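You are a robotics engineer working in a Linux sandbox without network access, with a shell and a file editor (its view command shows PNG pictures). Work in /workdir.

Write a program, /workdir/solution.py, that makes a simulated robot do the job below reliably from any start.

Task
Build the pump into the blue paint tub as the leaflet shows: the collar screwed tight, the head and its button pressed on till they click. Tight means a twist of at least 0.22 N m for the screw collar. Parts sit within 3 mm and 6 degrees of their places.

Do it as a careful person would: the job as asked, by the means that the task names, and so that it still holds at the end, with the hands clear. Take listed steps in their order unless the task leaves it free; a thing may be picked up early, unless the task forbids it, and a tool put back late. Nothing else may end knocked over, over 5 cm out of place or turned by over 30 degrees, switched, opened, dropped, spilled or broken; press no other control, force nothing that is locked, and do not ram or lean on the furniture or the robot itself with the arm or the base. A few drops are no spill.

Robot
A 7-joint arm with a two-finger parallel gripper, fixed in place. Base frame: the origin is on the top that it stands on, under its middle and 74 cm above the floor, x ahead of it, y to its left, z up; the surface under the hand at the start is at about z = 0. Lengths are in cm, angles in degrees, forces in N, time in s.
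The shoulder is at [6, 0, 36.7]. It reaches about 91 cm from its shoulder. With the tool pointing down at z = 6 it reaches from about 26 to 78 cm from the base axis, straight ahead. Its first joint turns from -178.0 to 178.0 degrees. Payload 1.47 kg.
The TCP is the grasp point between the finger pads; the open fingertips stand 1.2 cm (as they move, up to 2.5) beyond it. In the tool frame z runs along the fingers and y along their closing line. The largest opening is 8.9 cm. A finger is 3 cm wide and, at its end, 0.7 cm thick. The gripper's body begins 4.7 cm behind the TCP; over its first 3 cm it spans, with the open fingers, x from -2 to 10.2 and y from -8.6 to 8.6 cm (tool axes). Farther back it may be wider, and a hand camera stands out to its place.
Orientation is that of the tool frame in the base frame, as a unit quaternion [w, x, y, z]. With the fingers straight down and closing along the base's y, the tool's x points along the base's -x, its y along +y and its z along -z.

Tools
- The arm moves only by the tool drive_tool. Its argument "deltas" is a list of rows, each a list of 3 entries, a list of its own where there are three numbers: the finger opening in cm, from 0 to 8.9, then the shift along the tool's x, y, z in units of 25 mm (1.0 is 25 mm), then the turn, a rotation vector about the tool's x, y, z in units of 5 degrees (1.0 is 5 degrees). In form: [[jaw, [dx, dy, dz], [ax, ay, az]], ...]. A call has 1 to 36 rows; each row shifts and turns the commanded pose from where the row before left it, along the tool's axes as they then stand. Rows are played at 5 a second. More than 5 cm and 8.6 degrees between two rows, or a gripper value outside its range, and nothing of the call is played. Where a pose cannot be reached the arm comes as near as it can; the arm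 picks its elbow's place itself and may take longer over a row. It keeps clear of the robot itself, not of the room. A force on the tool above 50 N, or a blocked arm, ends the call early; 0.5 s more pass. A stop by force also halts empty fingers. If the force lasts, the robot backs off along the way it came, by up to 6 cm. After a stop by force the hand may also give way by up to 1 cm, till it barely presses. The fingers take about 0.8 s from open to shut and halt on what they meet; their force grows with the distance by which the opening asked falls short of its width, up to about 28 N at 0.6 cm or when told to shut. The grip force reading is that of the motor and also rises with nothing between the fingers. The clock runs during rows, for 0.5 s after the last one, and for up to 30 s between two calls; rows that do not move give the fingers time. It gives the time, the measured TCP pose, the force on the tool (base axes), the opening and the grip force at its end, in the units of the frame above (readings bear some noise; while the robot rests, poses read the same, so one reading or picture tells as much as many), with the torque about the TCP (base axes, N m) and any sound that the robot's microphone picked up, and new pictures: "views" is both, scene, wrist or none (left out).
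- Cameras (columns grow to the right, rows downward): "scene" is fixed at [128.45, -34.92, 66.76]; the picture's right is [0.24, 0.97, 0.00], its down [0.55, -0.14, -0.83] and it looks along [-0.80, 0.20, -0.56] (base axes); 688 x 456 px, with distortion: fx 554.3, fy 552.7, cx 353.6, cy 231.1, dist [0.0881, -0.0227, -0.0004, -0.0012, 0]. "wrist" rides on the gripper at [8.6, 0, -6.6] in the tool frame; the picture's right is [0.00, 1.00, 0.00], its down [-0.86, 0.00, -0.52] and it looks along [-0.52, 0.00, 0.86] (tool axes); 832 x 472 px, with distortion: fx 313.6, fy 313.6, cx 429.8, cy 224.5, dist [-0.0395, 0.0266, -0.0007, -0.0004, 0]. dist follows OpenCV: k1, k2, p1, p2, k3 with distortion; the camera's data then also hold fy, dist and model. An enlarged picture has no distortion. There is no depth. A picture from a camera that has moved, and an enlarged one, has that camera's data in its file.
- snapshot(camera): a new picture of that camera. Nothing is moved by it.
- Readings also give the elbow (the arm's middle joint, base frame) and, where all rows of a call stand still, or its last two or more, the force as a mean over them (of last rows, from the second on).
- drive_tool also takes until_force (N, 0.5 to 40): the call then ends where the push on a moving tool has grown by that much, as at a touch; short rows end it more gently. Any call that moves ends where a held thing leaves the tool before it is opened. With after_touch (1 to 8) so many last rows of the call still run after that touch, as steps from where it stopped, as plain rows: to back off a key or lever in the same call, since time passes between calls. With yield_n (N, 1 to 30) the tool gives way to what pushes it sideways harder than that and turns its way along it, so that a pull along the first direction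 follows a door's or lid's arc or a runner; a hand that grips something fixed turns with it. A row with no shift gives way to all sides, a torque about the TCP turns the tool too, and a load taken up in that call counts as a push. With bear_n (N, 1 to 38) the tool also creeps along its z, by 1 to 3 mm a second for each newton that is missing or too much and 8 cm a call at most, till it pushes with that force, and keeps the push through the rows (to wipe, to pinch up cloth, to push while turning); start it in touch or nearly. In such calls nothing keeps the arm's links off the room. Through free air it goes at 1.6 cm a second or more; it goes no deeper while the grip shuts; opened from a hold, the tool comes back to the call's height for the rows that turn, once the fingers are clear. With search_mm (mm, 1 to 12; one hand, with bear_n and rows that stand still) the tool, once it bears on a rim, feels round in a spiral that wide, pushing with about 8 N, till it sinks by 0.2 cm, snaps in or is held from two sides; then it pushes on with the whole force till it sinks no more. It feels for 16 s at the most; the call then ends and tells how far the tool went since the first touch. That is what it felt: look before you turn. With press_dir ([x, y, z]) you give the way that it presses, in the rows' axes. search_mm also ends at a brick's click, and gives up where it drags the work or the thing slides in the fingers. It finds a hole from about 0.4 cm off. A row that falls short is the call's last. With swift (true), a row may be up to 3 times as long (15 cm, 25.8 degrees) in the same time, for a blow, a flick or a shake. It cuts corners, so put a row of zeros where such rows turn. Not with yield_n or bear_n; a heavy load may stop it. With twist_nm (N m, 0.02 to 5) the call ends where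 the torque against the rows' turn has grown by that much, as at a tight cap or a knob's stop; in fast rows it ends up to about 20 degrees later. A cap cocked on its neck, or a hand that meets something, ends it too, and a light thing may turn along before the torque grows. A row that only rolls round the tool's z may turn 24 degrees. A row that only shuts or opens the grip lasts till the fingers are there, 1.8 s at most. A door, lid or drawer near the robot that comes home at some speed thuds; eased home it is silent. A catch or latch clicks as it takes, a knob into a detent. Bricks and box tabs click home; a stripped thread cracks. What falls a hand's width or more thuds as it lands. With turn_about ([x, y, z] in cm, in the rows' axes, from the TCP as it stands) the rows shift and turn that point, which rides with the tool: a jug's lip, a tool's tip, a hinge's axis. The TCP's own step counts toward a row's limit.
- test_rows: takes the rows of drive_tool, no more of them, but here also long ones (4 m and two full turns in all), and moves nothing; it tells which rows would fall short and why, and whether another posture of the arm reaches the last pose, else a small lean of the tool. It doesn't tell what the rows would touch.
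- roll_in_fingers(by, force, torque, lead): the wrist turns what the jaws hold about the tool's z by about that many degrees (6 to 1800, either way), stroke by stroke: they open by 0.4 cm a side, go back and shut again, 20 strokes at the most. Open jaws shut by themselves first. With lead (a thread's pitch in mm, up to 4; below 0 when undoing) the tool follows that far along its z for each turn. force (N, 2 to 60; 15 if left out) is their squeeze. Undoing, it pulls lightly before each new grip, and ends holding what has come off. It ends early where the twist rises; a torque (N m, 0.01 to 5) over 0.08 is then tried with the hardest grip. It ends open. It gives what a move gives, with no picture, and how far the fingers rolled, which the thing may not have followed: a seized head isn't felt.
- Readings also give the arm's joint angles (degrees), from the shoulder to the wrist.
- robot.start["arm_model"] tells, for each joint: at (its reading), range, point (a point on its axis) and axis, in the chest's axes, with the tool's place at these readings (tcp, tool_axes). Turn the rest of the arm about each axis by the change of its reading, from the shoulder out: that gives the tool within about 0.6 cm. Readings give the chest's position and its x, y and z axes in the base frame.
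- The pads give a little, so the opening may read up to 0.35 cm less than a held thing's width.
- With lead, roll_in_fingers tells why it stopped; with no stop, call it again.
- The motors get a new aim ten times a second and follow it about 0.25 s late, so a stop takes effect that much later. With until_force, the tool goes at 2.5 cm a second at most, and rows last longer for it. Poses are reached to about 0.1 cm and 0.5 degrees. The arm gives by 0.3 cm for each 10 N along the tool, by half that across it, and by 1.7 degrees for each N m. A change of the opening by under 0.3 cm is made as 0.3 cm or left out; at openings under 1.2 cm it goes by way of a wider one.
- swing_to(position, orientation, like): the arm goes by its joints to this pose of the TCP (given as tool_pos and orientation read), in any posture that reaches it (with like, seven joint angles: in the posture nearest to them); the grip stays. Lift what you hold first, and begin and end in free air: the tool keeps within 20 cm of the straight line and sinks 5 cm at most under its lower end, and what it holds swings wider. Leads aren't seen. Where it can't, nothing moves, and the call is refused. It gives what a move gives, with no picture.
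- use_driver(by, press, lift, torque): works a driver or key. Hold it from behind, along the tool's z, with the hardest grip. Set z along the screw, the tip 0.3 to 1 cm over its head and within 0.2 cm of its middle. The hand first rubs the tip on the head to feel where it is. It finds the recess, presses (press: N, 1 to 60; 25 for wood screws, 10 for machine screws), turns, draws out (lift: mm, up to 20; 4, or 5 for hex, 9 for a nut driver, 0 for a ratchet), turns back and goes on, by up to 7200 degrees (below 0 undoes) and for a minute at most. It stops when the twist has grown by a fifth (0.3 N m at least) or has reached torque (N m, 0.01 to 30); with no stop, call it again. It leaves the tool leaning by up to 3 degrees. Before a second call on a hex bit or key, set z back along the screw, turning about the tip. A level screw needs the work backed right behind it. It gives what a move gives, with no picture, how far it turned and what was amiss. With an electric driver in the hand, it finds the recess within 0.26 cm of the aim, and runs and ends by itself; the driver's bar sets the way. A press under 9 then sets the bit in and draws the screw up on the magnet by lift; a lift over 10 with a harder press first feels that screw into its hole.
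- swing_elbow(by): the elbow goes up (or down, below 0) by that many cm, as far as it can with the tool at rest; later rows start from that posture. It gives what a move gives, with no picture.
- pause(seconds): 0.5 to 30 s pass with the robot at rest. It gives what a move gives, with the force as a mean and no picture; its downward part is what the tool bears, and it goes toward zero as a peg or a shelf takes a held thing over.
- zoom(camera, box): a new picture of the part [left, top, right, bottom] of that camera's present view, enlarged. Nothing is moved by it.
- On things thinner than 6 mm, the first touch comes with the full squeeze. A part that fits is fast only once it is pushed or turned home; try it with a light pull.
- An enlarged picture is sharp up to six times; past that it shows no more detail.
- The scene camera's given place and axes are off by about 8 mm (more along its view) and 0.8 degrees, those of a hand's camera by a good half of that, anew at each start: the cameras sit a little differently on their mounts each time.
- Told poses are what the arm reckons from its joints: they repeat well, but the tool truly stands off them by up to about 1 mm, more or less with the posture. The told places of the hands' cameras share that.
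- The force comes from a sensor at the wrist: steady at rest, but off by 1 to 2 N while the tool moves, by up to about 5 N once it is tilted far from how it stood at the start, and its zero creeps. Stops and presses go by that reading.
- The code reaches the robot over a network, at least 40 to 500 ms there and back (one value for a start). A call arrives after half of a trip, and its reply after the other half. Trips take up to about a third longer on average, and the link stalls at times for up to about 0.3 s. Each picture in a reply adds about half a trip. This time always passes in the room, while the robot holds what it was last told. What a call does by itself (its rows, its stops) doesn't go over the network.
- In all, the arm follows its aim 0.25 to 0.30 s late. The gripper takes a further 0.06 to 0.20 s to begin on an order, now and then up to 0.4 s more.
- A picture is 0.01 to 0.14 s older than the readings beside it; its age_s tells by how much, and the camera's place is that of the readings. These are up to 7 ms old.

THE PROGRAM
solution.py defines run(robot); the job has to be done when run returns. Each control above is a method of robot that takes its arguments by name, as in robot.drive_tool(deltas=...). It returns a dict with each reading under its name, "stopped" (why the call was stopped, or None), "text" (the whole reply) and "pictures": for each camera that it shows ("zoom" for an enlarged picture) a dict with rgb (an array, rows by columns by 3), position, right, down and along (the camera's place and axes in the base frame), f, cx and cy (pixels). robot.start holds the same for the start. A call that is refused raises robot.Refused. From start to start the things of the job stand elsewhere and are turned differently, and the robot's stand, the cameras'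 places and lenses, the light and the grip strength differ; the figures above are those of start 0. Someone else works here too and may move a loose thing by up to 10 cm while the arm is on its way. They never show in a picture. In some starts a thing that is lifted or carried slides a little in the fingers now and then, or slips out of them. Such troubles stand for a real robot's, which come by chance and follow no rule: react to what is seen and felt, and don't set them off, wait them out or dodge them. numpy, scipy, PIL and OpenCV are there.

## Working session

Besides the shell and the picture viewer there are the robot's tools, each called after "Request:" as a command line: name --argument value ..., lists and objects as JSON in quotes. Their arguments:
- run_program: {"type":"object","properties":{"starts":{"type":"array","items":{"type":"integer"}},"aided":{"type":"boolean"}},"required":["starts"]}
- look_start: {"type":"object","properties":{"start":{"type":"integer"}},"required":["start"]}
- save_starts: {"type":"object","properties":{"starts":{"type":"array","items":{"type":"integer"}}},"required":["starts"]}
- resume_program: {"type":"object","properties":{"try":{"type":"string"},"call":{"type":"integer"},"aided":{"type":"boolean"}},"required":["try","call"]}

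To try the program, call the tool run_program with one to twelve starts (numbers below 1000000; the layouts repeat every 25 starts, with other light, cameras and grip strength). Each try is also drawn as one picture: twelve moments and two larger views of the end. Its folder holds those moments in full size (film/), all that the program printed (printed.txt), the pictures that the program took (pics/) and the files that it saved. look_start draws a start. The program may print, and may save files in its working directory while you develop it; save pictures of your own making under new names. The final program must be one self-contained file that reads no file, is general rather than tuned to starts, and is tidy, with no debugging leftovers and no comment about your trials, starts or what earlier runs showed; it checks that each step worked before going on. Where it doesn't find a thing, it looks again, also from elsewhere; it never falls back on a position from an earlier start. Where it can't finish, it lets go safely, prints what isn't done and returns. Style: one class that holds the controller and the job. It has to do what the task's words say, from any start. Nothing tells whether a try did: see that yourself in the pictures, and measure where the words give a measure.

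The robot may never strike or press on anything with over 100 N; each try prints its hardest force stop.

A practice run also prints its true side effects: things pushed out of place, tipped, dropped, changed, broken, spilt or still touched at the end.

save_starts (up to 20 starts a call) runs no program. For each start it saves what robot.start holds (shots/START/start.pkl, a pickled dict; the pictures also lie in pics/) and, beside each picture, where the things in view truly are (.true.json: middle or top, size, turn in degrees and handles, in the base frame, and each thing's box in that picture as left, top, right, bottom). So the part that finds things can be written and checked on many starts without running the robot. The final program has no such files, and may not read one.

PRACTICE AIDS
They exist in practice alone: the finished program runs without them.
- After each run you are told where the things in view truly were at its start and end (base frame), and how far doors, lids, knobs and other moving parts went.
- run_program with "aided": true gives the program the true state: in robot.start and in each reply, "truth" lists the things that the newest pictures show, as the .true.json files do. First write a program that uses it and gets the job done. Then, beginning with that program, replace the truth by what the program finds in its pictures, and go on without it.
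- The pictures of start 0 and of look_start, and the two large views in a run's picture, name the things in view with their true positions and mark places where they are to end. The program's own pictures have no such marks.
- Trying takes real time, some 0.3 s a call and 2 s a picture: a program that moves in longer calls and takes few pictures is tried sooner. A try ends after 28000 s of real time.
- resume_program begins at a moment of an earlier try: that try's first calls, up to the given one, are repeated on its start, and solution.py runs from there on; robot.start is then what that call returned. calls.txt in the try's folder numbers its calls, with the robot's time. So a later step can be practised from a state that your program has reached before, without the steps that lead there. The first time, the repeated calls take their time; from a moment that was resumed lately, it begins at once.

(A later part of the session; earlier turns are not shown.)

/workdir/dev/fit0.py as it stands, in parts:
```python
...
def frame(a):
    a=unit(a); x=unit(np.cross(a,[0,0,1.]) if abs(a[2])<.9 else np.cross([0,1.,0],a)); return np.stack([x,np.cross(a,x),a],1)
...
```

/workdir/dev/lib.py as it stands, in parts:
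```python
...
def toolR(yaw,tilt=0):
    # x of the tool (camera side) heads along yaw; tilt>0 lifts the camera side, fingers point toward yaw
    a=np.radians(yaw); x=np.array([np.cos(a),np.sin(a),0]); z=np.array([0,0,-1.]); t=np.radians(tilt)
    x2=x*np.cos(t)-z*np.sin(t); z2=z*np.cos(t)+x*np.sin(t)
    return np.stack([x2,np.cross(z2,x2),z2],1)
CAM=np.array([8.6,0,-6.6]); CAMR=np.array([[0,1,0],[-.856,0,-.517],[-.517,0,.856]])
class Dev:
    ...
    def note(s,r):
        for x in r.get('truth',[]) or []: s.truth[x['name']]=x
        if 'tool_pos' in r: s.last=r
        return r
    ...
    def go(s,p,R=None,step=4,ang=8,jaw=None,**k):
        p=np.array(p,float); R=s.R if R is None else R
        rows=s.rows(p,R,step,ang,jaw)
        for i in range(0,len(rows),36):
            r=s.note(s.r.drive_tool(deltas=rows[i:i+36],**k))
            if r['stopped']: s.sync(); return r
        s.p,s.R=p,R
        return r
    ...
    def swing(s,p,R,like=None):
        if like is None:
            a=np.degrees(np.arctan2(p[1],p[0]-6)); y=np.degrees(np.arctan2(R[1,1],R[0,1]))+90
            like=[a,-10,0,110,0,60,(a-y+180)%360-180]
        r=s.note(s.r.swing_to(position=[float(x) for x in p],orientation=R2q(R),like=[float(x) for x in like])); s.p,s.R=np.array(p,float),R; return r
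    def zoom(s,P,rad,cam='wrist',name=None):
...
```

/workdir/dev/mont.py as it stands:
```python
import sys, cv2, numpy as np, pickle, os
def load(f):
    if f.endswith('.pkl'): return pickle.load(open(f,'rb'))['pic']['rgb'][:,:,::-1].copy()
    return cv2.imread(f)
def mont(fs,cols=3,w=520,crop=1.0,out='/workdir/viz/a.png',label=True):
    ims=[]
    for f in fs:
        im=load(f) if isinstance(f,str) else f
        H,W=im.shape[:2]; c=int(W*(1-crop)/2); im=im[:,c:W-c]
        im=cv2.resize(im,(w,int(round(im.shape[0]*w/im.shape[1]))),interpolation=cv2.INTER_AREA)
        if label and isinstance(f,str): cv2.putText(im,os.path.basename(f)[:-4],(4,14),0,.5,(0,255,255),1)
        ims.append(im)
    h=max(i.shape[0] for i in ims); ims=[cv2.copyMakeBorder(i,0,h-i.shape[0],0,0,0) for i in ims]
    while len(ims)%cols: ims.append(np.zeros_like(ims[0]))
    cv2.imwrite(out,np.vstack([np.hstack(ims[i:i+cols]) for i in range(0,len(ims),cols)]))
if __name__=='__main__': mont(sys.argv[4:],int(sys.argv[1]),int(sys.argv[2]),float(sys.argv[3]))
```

View /workdir/viz/a.png

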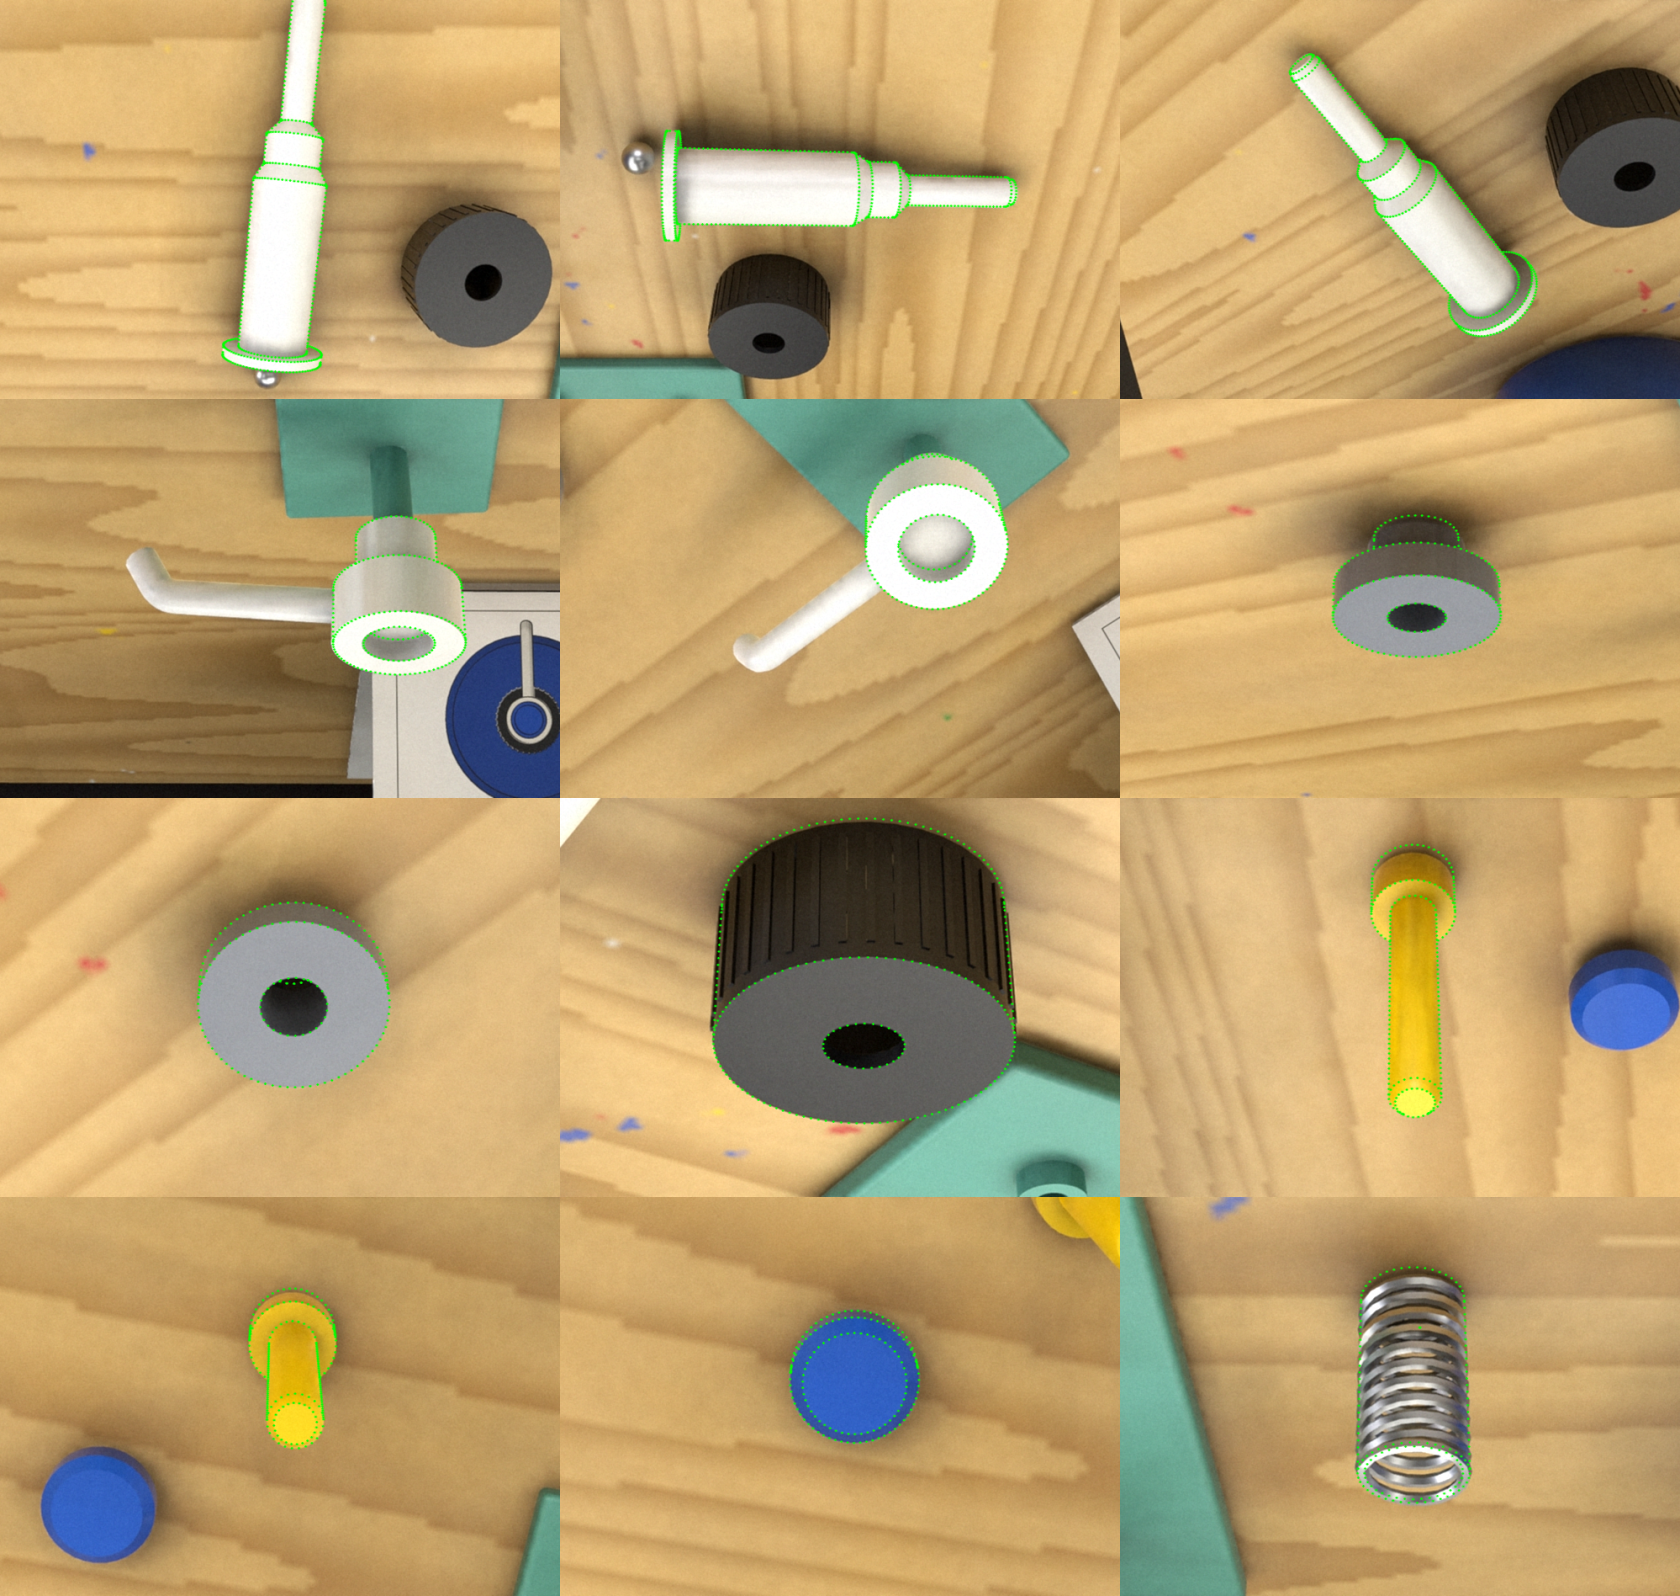

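```bash
cd /workdir/dev; python3 - <<'E'
from lib import *
for s in range(0,20,3):
    d=pickle.load(open(f'../shots/{s}/start.pkl','rb')); m=d['arm_model']; w=d['pictures']['wrist']
    R=np.array(m['tool_axes']).T; C=np.array(d['chest axes']).T; R=C@R
    print(R.T@(w['position']-d['tool_pos']), R.T@w['along'], np.array(d['tool_pos'])-(C@m['tcp']+d['chest position']))
E
cat > p0_head.py <<'E'
"""Builds the paint pump into the blue tub, in the order of the leaflet.

Lengths are in cm, angles in degrees and forces in N. A pose is a 4 x 4 matrix in the base frame.
A part's own frame has its origin under its middle and its z along its axis, upward as it is built in.
"""
import itertools

import cv2
import numpy as np
from scipy.spatial.transform import Rotation

UP = np.array([0.0, 0.0, 1.0])
E
cat > p1_geo.py <<'E'


def unit(v):
    return v / np.maximum(np.linalg.norm(v, axis=-1, keepdims=True), 1e-12)


def pose(shift=(0, 0, 0), turn=(0, 0, 0)):
    """The pose that turns by a rotation vector (degrees) and then shifts."""
    matrix = np.eye(4)
    matrix[:3, :3] = Rotation.from_rotvec(np.radians(np.asarray(turn, float))).as_matrix()
    matrix[:3, 3] = shift
    return matrix


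def spin(angle):
    return pose(turn=(0, 0, angle))


def raised(frame, height):
    return pose((0, 0, height)) @ frame


def moved(frame, points):
    """Points of a frame (or of many frames) in the outer frame."""
    return points @ np.swapaxes(frame[..., :3, :3], -1, -2) + frame[..., None, :3, 3]


def turn_between(first, second):
    """The rotation vector (degrees, outer axes) that takes the first frame's axes to the second's."""
    change = second[..., :3, :3] @ np.swapaxes(first[..., :3, :3], -1, -2)
    return np.degrees(Rotation.from_matrix(change).as_rotvec())


def heading(vector):
    return np.degrees(np.arctan2(vector[..., 1], vector[..., 0]))


def wrapped(angle):
    return (angle + 180) % 360 - 180


def level(angle):
    return np.array([np.cos(np.radians(angle)), np.sin(np.radians(angle)), 0.0])


def hand_frame(yaw, tilt, place=(0, 0, 0)):
    """The tool pointing down with its camera toward yaw; a tilt above 0 lifts the camera's side."""
    return pose(place, (0, 0, yaw)) @ pose(turn=(0, -tilt, 0)) @ pose(turn=(180, 0, 0))
E
cat > survey0.py <<'E'
import sys; sys.path.insert(0,'/workdir/dev')
from lib import *
def run(robot):
    d=Dev(robot)
    d.go(d.p+[0,0,6])
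    tub=np.array(d.truth['blue paint tub']['centre']); az=np.degrees(np.arctan2(tub[1],tub[0]-6))
    out=[]
    def at(a,r,z): return np.array([6+r*np.cos(np.radians(a)),r*np.sin(np.radians(a)),z])
    def shot(box,kind):
        robot.pause(seconds=.5)
        out.append(dict(kind=kind,pic=d.note(robot.zoom(camera='wrist',box=box))['pictures']['zoom'],p=d.p,R=d.R))
    for da,r,t in [(-40,46,10),(-30,56,35),(0,56,35),(0,46,10),(45,46,10),(30,56,35)]:
        R=toolR(az+da,t); d.swing(at(az+da,r,52)-R@CAM,R); shot([183,0,677,280],'survey')
    for y,t in [(-120,15),(-60,0),(0,25),(60,0),(120,15)]:
        R=toolR(az+y,t)
        try: d.swing(np.array([tub[0],tub[1],32])+(R[:,0]*[1,1,0])*(0 if t else 6),R)
        except robot.Refused as e: print(e); continue
        robot.pause(seconds=.5)
        out.append(dict(kind='tub',pic=d.zoom(tub+[0,0,5],8),p=d.p,R=d.R))
    out.append(dict(kind='scene',pic=d.note(robot.zoom(camera='scene',box=[0,0,688,456]))['pictures']['zoom'],q=d.last['joint angles']))
    pickle.dump(dict(views=out,truth=d.truth),open('survey.pkl','wb'))
E
cp survey0.py ../solution.py
```

```text
[ 8.585 -0.087 -6.656] [-0.518 -0.     0.856] [-0.019  0.005 -0.01 ]
[ 8.609  0.072 -6.661] [-0.516  0.002  0.856] [ 0.    0.01 -0.02]
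[ 8.621 -0.082 -6.658] [-0.516 -0.001  0.857] [-0.027 -0.002  0.   ]
[ 8.699 -0.049 -6.672] [-0.516 -0.001  0.856] [-0.006  0.006 -0.01 ]
[ 8.709  0.014 -6.572] [-0.518 -0.     0.855] [0.   0.   0.01]
[ 8.652 -0.07  -6.667] [-0.519 -0.     0.855] [ 0.02 -0.01 -0.03]
[ 8.559  0.04  -6.634] [-0.517 -0.001  0.856] [-0.01  -0.001  0.02 ]
```

Request:
run_program --starts '[0,1,2,3,4,5,6,7,8,9]' --aided true

```text
start 0: the program ran to its end; ended at 42 s after 35 calls; force stops 0; side effects: none; picture: runs/008_start0/film.png
truly, at the start (base frame, cm): blue paint tub middle [40.7, -32.8, 7.5], turned -64.0 degrees; pump barrel middle [60.8, -30.5, 1.9], turned 139.0 degrees; valve ball middle [76.6, -27.6, 0.7], turned -174.0 degrees; pump spring middle [34.3, 1.8, 1.0], turned 162.0 degrees; pump piston middle [39.6, -50.4, 4.3], turned -101.0 degrees; guide bush middle [48.3, -11.6, 1.0], turned -126.0 degrees; lock sleeve middle [39.3, 4.3, 1.3], turned -55.0 degrees; screw collar middle [58.2, -23.1, 1.5], turned -138.0 degrees; pump head middle [22.8, -18.1, 5.6], turned -107.0 degrees; blue button middle [58.9, -52.4, 0.9], turned -86.0 degrees; leaflet middle [15.8, -37.1, 13.3], turned 137.0 degrees; peg rack middle [28.2, -11.4, 2.7], turned 163.0 degrees
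truly, at the end (base frame, cm): blue paint tub middle [40.7, -32.8, 7.5], turned -64.0 degrees; pump barrel middle [60.8, -30.5, 1.9], turned 139.0 degrees; valve ball middle [76.6, -27.6, 0.7], turned -174.0 degrees; pump spring middle [34.3, 1.8, 1.0], turned 162.0 degrees; pump piston middle [39.6, -50.4, 4.3], turned -101.0 degrees; guide bush middle [48.3, -11.6, 1.0], turned -126.0 degrees; lock sleeve middle [39.3, 4.3, 1.3], turned -55.0 degrees; screw collar middle [58.2, -23.1, 1.5], turned -138.0 degrees; pump head middle [22.8, -18.1, 5.6], turned -107.0 degrees; blue button middle [58.9, -52.4, 0.9], turned -86.0 degrees; leaflet middle [15.8, -37.1, 13.3], turned 137.0 degrees; well rack middle [53.8, -41.0, 2.4], turned 135.0 degrees; peg rack middle [28.2, -11.4, 2.7], turned 163.0 degrees

start 1: the program ran to its end; ended at 50 s after 35 calls; force stops 0; side effects: none; picture: runs/008_start1/film.png
truly, at the start (base frame, cm): blue paint tub middle [51.9, 22.8, 7.5], turned 56.0 degrees; pump barrel middle [28.4, 46.8, 1.5], turned 85.0 degrees; valve ball middle [19.4, 25.3, 0.7], turned -131.0 degrees; pump spring middle [83.7, 28.6, 2.0], turned 119.0 degrees; pump piston middle [34.3, 15.5, 4.3], turned -106.0 degrees; guide bush middle [51.8, 41.9, 1.0], turned 155.0 degrees; lock sleeve middle [74.2, 9.3, 1.3], turned -153.0 degrees; screw collar middle [16.7, 48.5, 1.5], turned -4.0 degrees; pump head middle [74.3, 33.2, 5.6], turned 85.0 degrees; blue button middle [18.0, 31.8, 0.9], turned 52.0 degrees
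truly, at the end (base frame, cm): blue paint tub middle [51.9, 22.8, 7.5], turned 56.0 degrees; pump barrel middle [28.4, 46.8, 1.5], turned 85.0 degrees; valve ball middle [19.4, 25.3, 0.7], turned -131.0 degrees; pump spring middle [83.7, 28.6, 2.0], turned 119.0 degrees; pump piston middle [34.3, 15.5, 4.3], turned -106.0 degrees; guide bush middle [51.8, 41.9, 1.0], turned 155.0 degrees; lock sleeve middle [74.2, 9.3, 1.3], turned -153.0 degrees; pump head middle [74.3, 33.2, 5.6], turned 85.0 degrees; blue button middle [18.0, 31.8, 0.9], turned 52.0 degrees; peg rack middle [70.5, 25.5, 2.7], turned -5.0 degrees; well rack middle [28.0, 31.0, 2.4], turned 0.0 degrees; leaflet middle [48.0, 57.7, 13.3], turned 0.0 degrees

start 2: the program ran to its end; ended at 53 s after 35 calls; force stops 0; side effects: none; picture: runs/008_start2/film.png
truly, at the start (base frame, cm): blue paint tub middle [44.3, 24.0, 7.5], turned 4.0 degrees; pump barrel middle [48.5, 41.0, 1.5], turned 93.0 degrees; valve ball middle [31.3, 19.2, 0.7], turned 38.0 degrees; pump spring middle [51.4, 37.4, 2.0], turned 47.0 degrees; pump piston middle [37.2, 36.6, 4.3], turned -3.0 degrees; guide bush middle [63.1, 28.1, 1.8], turned -33.0 degrees; lock sleeve middle [56.6, 14.5, 1.3], turned 171.0 degrees; screw collar middle [18.9, 11.2, 1.5], turned -15.0 degrees; pump head middle [71.1, 33.4, 5.6], turned 76.0 degrees; blue button middle [13.4, 45.8, 0.9], turned 41.0 degrees; peg rack middle [66.0, 26.4, 2.7], turned -14.0 degrees
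truly, at the end (base frame, cm): blue paint tub middle [44.3, 24.0, 7.5], turned 4.0 degrees; pump barrel middle [48.5, 41.0, 1.5], turned 93.0 degrees; valve ball middle [31.3, 19.2, 0.7], turned 38.0 degrees; pump spring middle [51.4, 37.4, 2.0], turned 47.0 degrees; pump piston middle [37.2, 36.6, 4.3], turned -3.0 degrees; guide bush middle [63.1, 28.1, 1.8], turned -33.0 degrees; lock sleeve middle [56.6, 14.5, 1.3], turned 171.0 degrees; screw collar middle [18.9, 11.2, 1.5], turned -15.0 degrees; pump head middle [71.1, 33.4, 5.6], turned 76.0 degrees; blue button middle [13.4, 45.8, 0.9], turned 41.0 degrees; peg rack middle [66.0, 26.4, 2.7], turned -14.0 degrees; well rack middle [23.0, 31.0, 2.4], turned 0.0 degrees; leaflet middle [44.2, 55.7, 13.3], turned 1.0 degrees

start 3: the program ran to its end; ended at 46 s after 35 calls; force stops 0; side effects: none; picture: runs/008_start3/film.png
truly, at the start (base frame, cm): blue paint tub middle [47.8, 21.1, 7.5], turned -173.0 degrees; pump barrel middle [19.8, 46.3, 1.5], turned 157.0 degrees; valve ball middle [57.6, 36.7, 0.7], turned 91.0 degrees; pump spring middle [71.0, 43.7, 2.0], turned 7.0 degrees; pump piston middle [33.3, 13.9, 4.3], turned 43.0 degrees; guide bush middle [70.4, 14.1, 1.0], turned 1.0 degrees; lock sleeve middle [62.5, 43.9, 1.3], turned -82.0 degrees; screw collar middle [42.8, 36.7, 1.5], turned -1.0 degrees; pump head middle [70.4, 37.0, 5.6], turned 86.0 degrees; blue button middle [51.0, 37.2, 0.9], turned 157.0 degrees; well rack middle [28.0, 31.0, 2.4], turned 0.0 degrees
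truly, at the end (base frame, cm): blue paint tub middle [47.8, 21.1, 7.5], turned -173.0 degrees; pump barrel middle [19.8, 46.3, 1.5], turned 157.0 degrees; valve ball middle [57.6, 36.7, 0.7], turned 91.0 degrees; pump spring middle [71.0, 43.7, 2.0], turned 7.0 degrees; pump piston middle [33.3, 13.9, 4.3], turned 43.0 degrees; guide bush middle [70.4, 14.1, 1.0], turned 1.0 degrees; lock sleeve middle [62.5, 43.9, 1.3], turned -82.0 degrees; screw collar middle [42.8, 36.7, 1.5], turned -1.0 degrees; pump head middle [70.4, 37.0, 5.6], turned 86.0 degrees; blue button middle [51.0, 37.2, 0.9], turned 157.0 degrees; peg rack middle [66.6, 29.3, 2.7], turned -4.0 degrees; well rack middle [28.0, 31.0, 2.4], turned 0.0 degrees; leaflet middle [48.0, 57.7, 13.3], turned 0.0 degrees

start 4: the program ran to its end; ended at 37 s after 35 calls; force stops 0; side effects: none; picture: runs/008_start4/film.png
truly, at the start (base frame, cm): blue paint tub middle [42.3, 31.6, 7.5], turned -7.0 degrees; pump barrel middle [29.7, 32.1, 1.5], turned -178.0 degrees; valve ball middle [12.5, 30.1, 0.7], turned 166.0 degrees; pump spring middle [53.2, 21.8, 2.0], turned 41.0 degrees; pump piston middle [29.5, 15.4, 4.3], turned -104.0 degrees; guide bush middle [43.7, 19.8, 1.0], turned -93.0 degrees; lock sleeve middle [76.1, 23.4, 1.3], turned 138.0 degrees; screw collar middle [10.6, 36.0, 1.5], turned -159.0 degrees; pump head middle [70.1, 34.2, 5.6], turned 93.0 degrees; blue button middle [33.0, 43.0, 0.9], turned -143.0 degrees; well rack middle [23.0, 31.0, 2.4], turned 0.0 degrees
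truly, at the end (base frame, cm): blue paint tub middle [42.3, 31.6, 7.5], turned -7.0 degrees; pump barrel middle [29.7, 32.1, 1.5], turned -178.0 degrees; valve ball middle [12.5, 30.1, 0.7], turned 166.0 degrees; pump spring middle [53.2, 21.8, 2.0], turned 41.0 degrees; pump piston middle [29.5, 15.4, 4.3], turned -104.0 degrees; guide bush middle [43.7, 19.8, 1.0], turned -93.0 degrees; lock sleeve middle [76.1, 23.4, 1.3], turned 138.0 degrees; screw collar middle [10.6, 36.0, 1.5], turned -159.0 degrees; pump head middle [70.1, 34.2, 5.6], turned 93.0 degrees; blue button middle [33.0, 43.0, 0.9], turned -143.0 degrees; leaflet middle [43.0, 57.7, 13.3], turned 0.0 degrees; well rack middle [23.0, 31.0, 2.4], turned 0.0 degrees; peg rack middle [67.3, 26.0, 2.7], turned 3.0 degrees

start 5: the program ran to its end; ended at 41 s after 35 calls; force stops 0; side effects: none; picture: runs/008_start5/film.png
truly, at the start (base frame, cm): blue paint tub middle [30.1, 31.4, 7.5], turned -178.0 degrees; pump barrel middle [13.9, 38.8, 1.5], turned 158.0 degrees; valve ball middle [33.4, 43.9, 0.7], turned 0.0 degrees; pump spring middle [41.6, 44.4, 2.0], turned 107.0 degrees; pump piston middle [19.7, 71.5, 4.3], turned -136.0 degrees; guide bush middle [31.2, 7.6, 1.0], turned 80.0 degrees; lock sleeve middle [26.0, -3.5, 1.3], turned 139.0 degrees; screw collar middle [14.0, 62.2, 1.5], turned -62.0 degrees; pump head middle [38.7, 14.7, 5.6], turned 4.0 degrees; blue button middle [37.2, 48.8, 0.9], turned -3.0 degrees
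truly, at the end (base frame, cm): blue paint tub middle [30.1, 31.4, 7.5], turned -178.0 degrees; pump barrel middle [13.9, 38.8, 1.5], turned 158.0 degrees; valve ball middle [33.4, 43.9, 0.7], turned 0.0 degrees; pump spring middle [41.6, 44.4, 2.0], turned 107.0 degrees; pump piston middle [19.7, 71.5, 4.3], turned -136.0 degrees; guide bush middle [31.2, 7.6, 1.0], turned 80.0 degrees; lock sleeve middle [26.0, -3.5, 1.3], turned 139.0 degrees; screw collar middle [14.0, 62.2, 1.5], turned -62.0 degrees; pump head middle [38.7, 14.7, 5.6], turned 4.0 degrees; blue button middle [37.2, 48.8, 0.9], turned -3.0 degrees; peg rack middle [30.5, 17.4, 2.7], turned -86.0 degrees; leaflet middle [56.7, 38.7, 13.3], turned -89.0 degrees; well rack middle [31.0, 57.0, 2.4], turned -90.0 degrees

start 6: the program ran to its end; ended at 46 s after 35 calls; force stops 0; side effects: none; picture: runs/008_start6/film.png
truly, at the start (base frame, cm): blue paint tub middle [53.6, 15.9, 7.5], turned 153.0 degrees; pump barrel middle [46.9, 40.1, 1.5], turned 69.0 degrees; valve ball middle [38.7, 3.0, 0.7], turned -45.0 degrees; pump spring middle [57.2, 32.9, 2.0], turned -49.0 degrees; pump piston middle [21.5, 39.8, 4.3], turned -50.0 degrees; guide bush middle [39.7, 31.2, 1.0], turned -39.0 degrees; lock sleeve middle [65.4, 2.7, 1.3], turned 118.0 degrees; screw collar middle [9.8, 24.4, 1.5], turned -160.0 degrees; pump head middle [78.3, 37.5, 5.6], turned 71.0 degrees; blue button middle [35.7, 14.7, 0.9], turned 94.0 degrees
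truly, at the end (base frame, cm): blue paint tub middle [53.6, 15.9, 7.5], turned 153.0 degrees; pump barrel middle [46.9, 40.1, 1.5], turned 69.0 degrees; valve ball middle [38.7, 3.0, 0.7], turned -45.0 degrees; pump spring middle [57.2, 32.9, 2.0], turned -49.0 degrees; pump piston middle [21.5, 39.8, 4.3], turned -50.0 degrees; guide bush middle [39.7, 31.2, 1.0], turned -39.0 degrees; lock sleeve middle [65.4, 2.7, 1.3], turned 118.0 degrees; screw collar middle [9.8, 24.4, 1.5], turned -160.0 degrees; pump head middle [78.3, 37.5, 5.6], turned 71.0 degrees; blue button middle [35.7, 14.7, 0.9], turned 94.0 degrees; peg rack middle [72.6, 31.0, 2.7], turned -19.0 degrees; well rack middle [28.0, 31.0, 2.4], turned 0.0 degrees

start 7: the program ran to its end; ended at 53 s after 33 calls; force stops 0; side effects: none; picture: runs/008_start7/film.png
truly, at the start (base frame, cm): blue paint tub middle [41.1, 12.5, 7.5], turned 84.0 degrees; pump barrel middle [35.8, 31.0, 1.5], turned 9.0 degrees; valve ball middle [24.7, 32.1, 0.7], turned 91.0 degrees; pump spring middle [52.6, 16.7, 2.0], turned 103.0 degrees; pump piston middle [8.9, 43.0, 4.3], turned -109.0 degrees; guide bush middle [67.6, 23.6, 1.0], turned 59.0 degrees; lock sleeve middle [71.4, 32.0, 1.3], turned -164.0 degrees; screw collar middle [2.0, 36.1, 1.5], turned 74.0 degrees; pump head middle [61.2, 39.0, 5.6], turned 90.0 degrees; blue button middle [24.9, 20.6, 0.9], turned 88.0 degrees
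truly, at the end (base frame, cm): blue paint tub middle [41.1, 12.5, 7.5], turned 84.0 degrees; pump barrel middle [35.8, 31.0, 1.5], turned 9.0 degrees; valve ball middle [24.7, 32.1, 0.7], turned 91.0 degrees; pump spring middle [52.6, 16.7, 2.0], turned 103.0 degrees; pump piston middle [8.9, 43.0, 4.3], turned -109.0 degrees; guide bush middle [67.6, 23.6, 1.0], turned 59.0 degrees; lock sleeve middle [71.4, 32.0, 1.3], turned -164.0 degrees; screw collar middle [2.0, 36.1, 1.5], turned 74.0 degrees; pump head middle [61.2, 39.0, 5.6], turned 90.0 degrees; blue button middle [24.9, 20.6, 0.9], turned 88.0 degrees; peg rack middle [58.0, 31.0, 2.7], turned 0.0 degrees; well rack middle [18.0, 31.0, 2.4], turned 0.0 degrees
it found no way there; nothing moved

start 8: the program ran to its end; ended at 47 s after 35 calls; force stops 0; side effects: none; picture: runs/008_start8/film.png
truly, at the start (base frame, cm): blue paint tub middle [57.1, -16.8, 7.5], turned 38.0 degrees; pump barrel middle [37.3, -5.3, 2.3], turned -10.0 degrees; valve ball middle [27.6, 3.1, 0.7], turned -41.0 degrees; pump spring middle [70.3, -25.2, 2.8], turned 26.0 degrees; pump piston middle [35.0, 16.6, 4.3], turned 88.0 degrees; guide bush middle [73.2, -36.5, 1.0], turned -25.0 degrees; lock sleeve middle [61.1, -5.1, 1.3], turned 73.0 degrees; screw collar middle [40.9, -14.7, 1.5], turned -37.0 degrees; pump head middle [76.2, -23.2, 5.6], turned 47.0 degrees; blue button middle [54.2, -0.6, 0.9], turned 57.0 degrees; well rack middle [41.7, 2.1, 2.4], turned -45.0 degrees; leaflet middle [75.5, 4.7, 13.3], turned -43.0 degrees
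truly, at the end (base frame, cm): blue paint tub middle [57.1, -16.8, 7.5], turned 38.0 degrees; pump barrel middle [37.3, -5.3, 2.3], turned -10.0 degrees; valve ball middle [27.6, 3.1, 0.7], turned -41.0 degrees; pump spring middle [70.3, -25.2, 2.8], turned 26.0 degrees; guide bush middle [73.2, -36.5, 1.0], turned -25.0 degrees; lock sleeve middle [61.1, -5.1, 1.3], turned 73.0 degrees; screw collar middle [40.9, -14.7, 1.5], turned -37.0 degrees; pump head middle [76.2, -23.2, 5.6], turned 47.0 degrees; blue button middle [54.2, -0.6, 0.9], turned 57.0 degrees; peg rack middle [68.4, -26.8, 2.7], turned -43.0 degrees; leaflet middle [75.5, 4.7, 13.3], turned -43.0 degrees; well rack middle [41.7, 2.1, 2.4], turned -45.0 degrees

start 9: the program ran to its end; ended at 40 s after 35 calls; force stops 0; side effects: none; picture: runs/008_start9/film.png
truly, at the start (base frame, cm): blue paint tub middle [41.6, 36.3, 7.5], turned 148.0 degrees; pump barrel middle [39.0, 14.1, 1.5], turned 176.0 degrees; valve ball middle [39.9, 22.4, 0.7], turned 171.0 degrees; pump spring middle [56.4, 31.3, 2.0], turned -19.0 degrees; pump piston middle [12.2, 45.4, 4.3], turned 16.0 degrees; guide bush middle [75.1, 31.0, 1.0], turned -169.0 degrees; lock sleeve middle [85.6, 14.7, 1.3], turned -59.0 degrees; screw collar middle [31.3, 17.6, 1.5], turned -92.0 degrees; pump head middle [67.3, 39.3, 5.6], turned 94.0 degrees; blue button middle [7.9, 40.2, 0.9], turned 50.0 degrees; well rack middle [23.0, 31.0, 2.4], turned 0.0 degrees; peg rack middle [64.6, 31.1, 2.7], turned 3.0 degrees
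truly, at the end (base frame, cm): blue paint tub middle [41.6, 36.3, 7.5], turned 148.0 degrees; pump barrel middle [39.0, 14.1, 1.5], turned 176.0 degrees; valve ball middle [39.9, 22.4, 0.7], turned 171.0 degrees; pump spring middle [56.4, 31.3, 2.0], turned -19.0 degrees; pump piston middle [12.2, 45.4, 4.3], turned 16.0 degrees; guide bush middle [75.1, 31.0, 1.0], turned -169.0 degrees; lock sleeve middle [85.6, 14.7, 1.3], turned -59.0 degrees; screw collar middle [31.3, 17.6, 1.5], turned -92.0 degrees; pump head middle [67.3, 39.3, 5.6], turned 94.0 degrees; blue button middle [7.9, 40.2, 0.9], turned 50.0 degrees; leaflet middle [43.0, 57.7, 13.3], turned 0.0 degrees; well rack middle [23.0, 31.0, 2.4], turned 0.0 degrees; peg rack middle [64.6, 31.1, 2.7], turned 3.0 degrees
```

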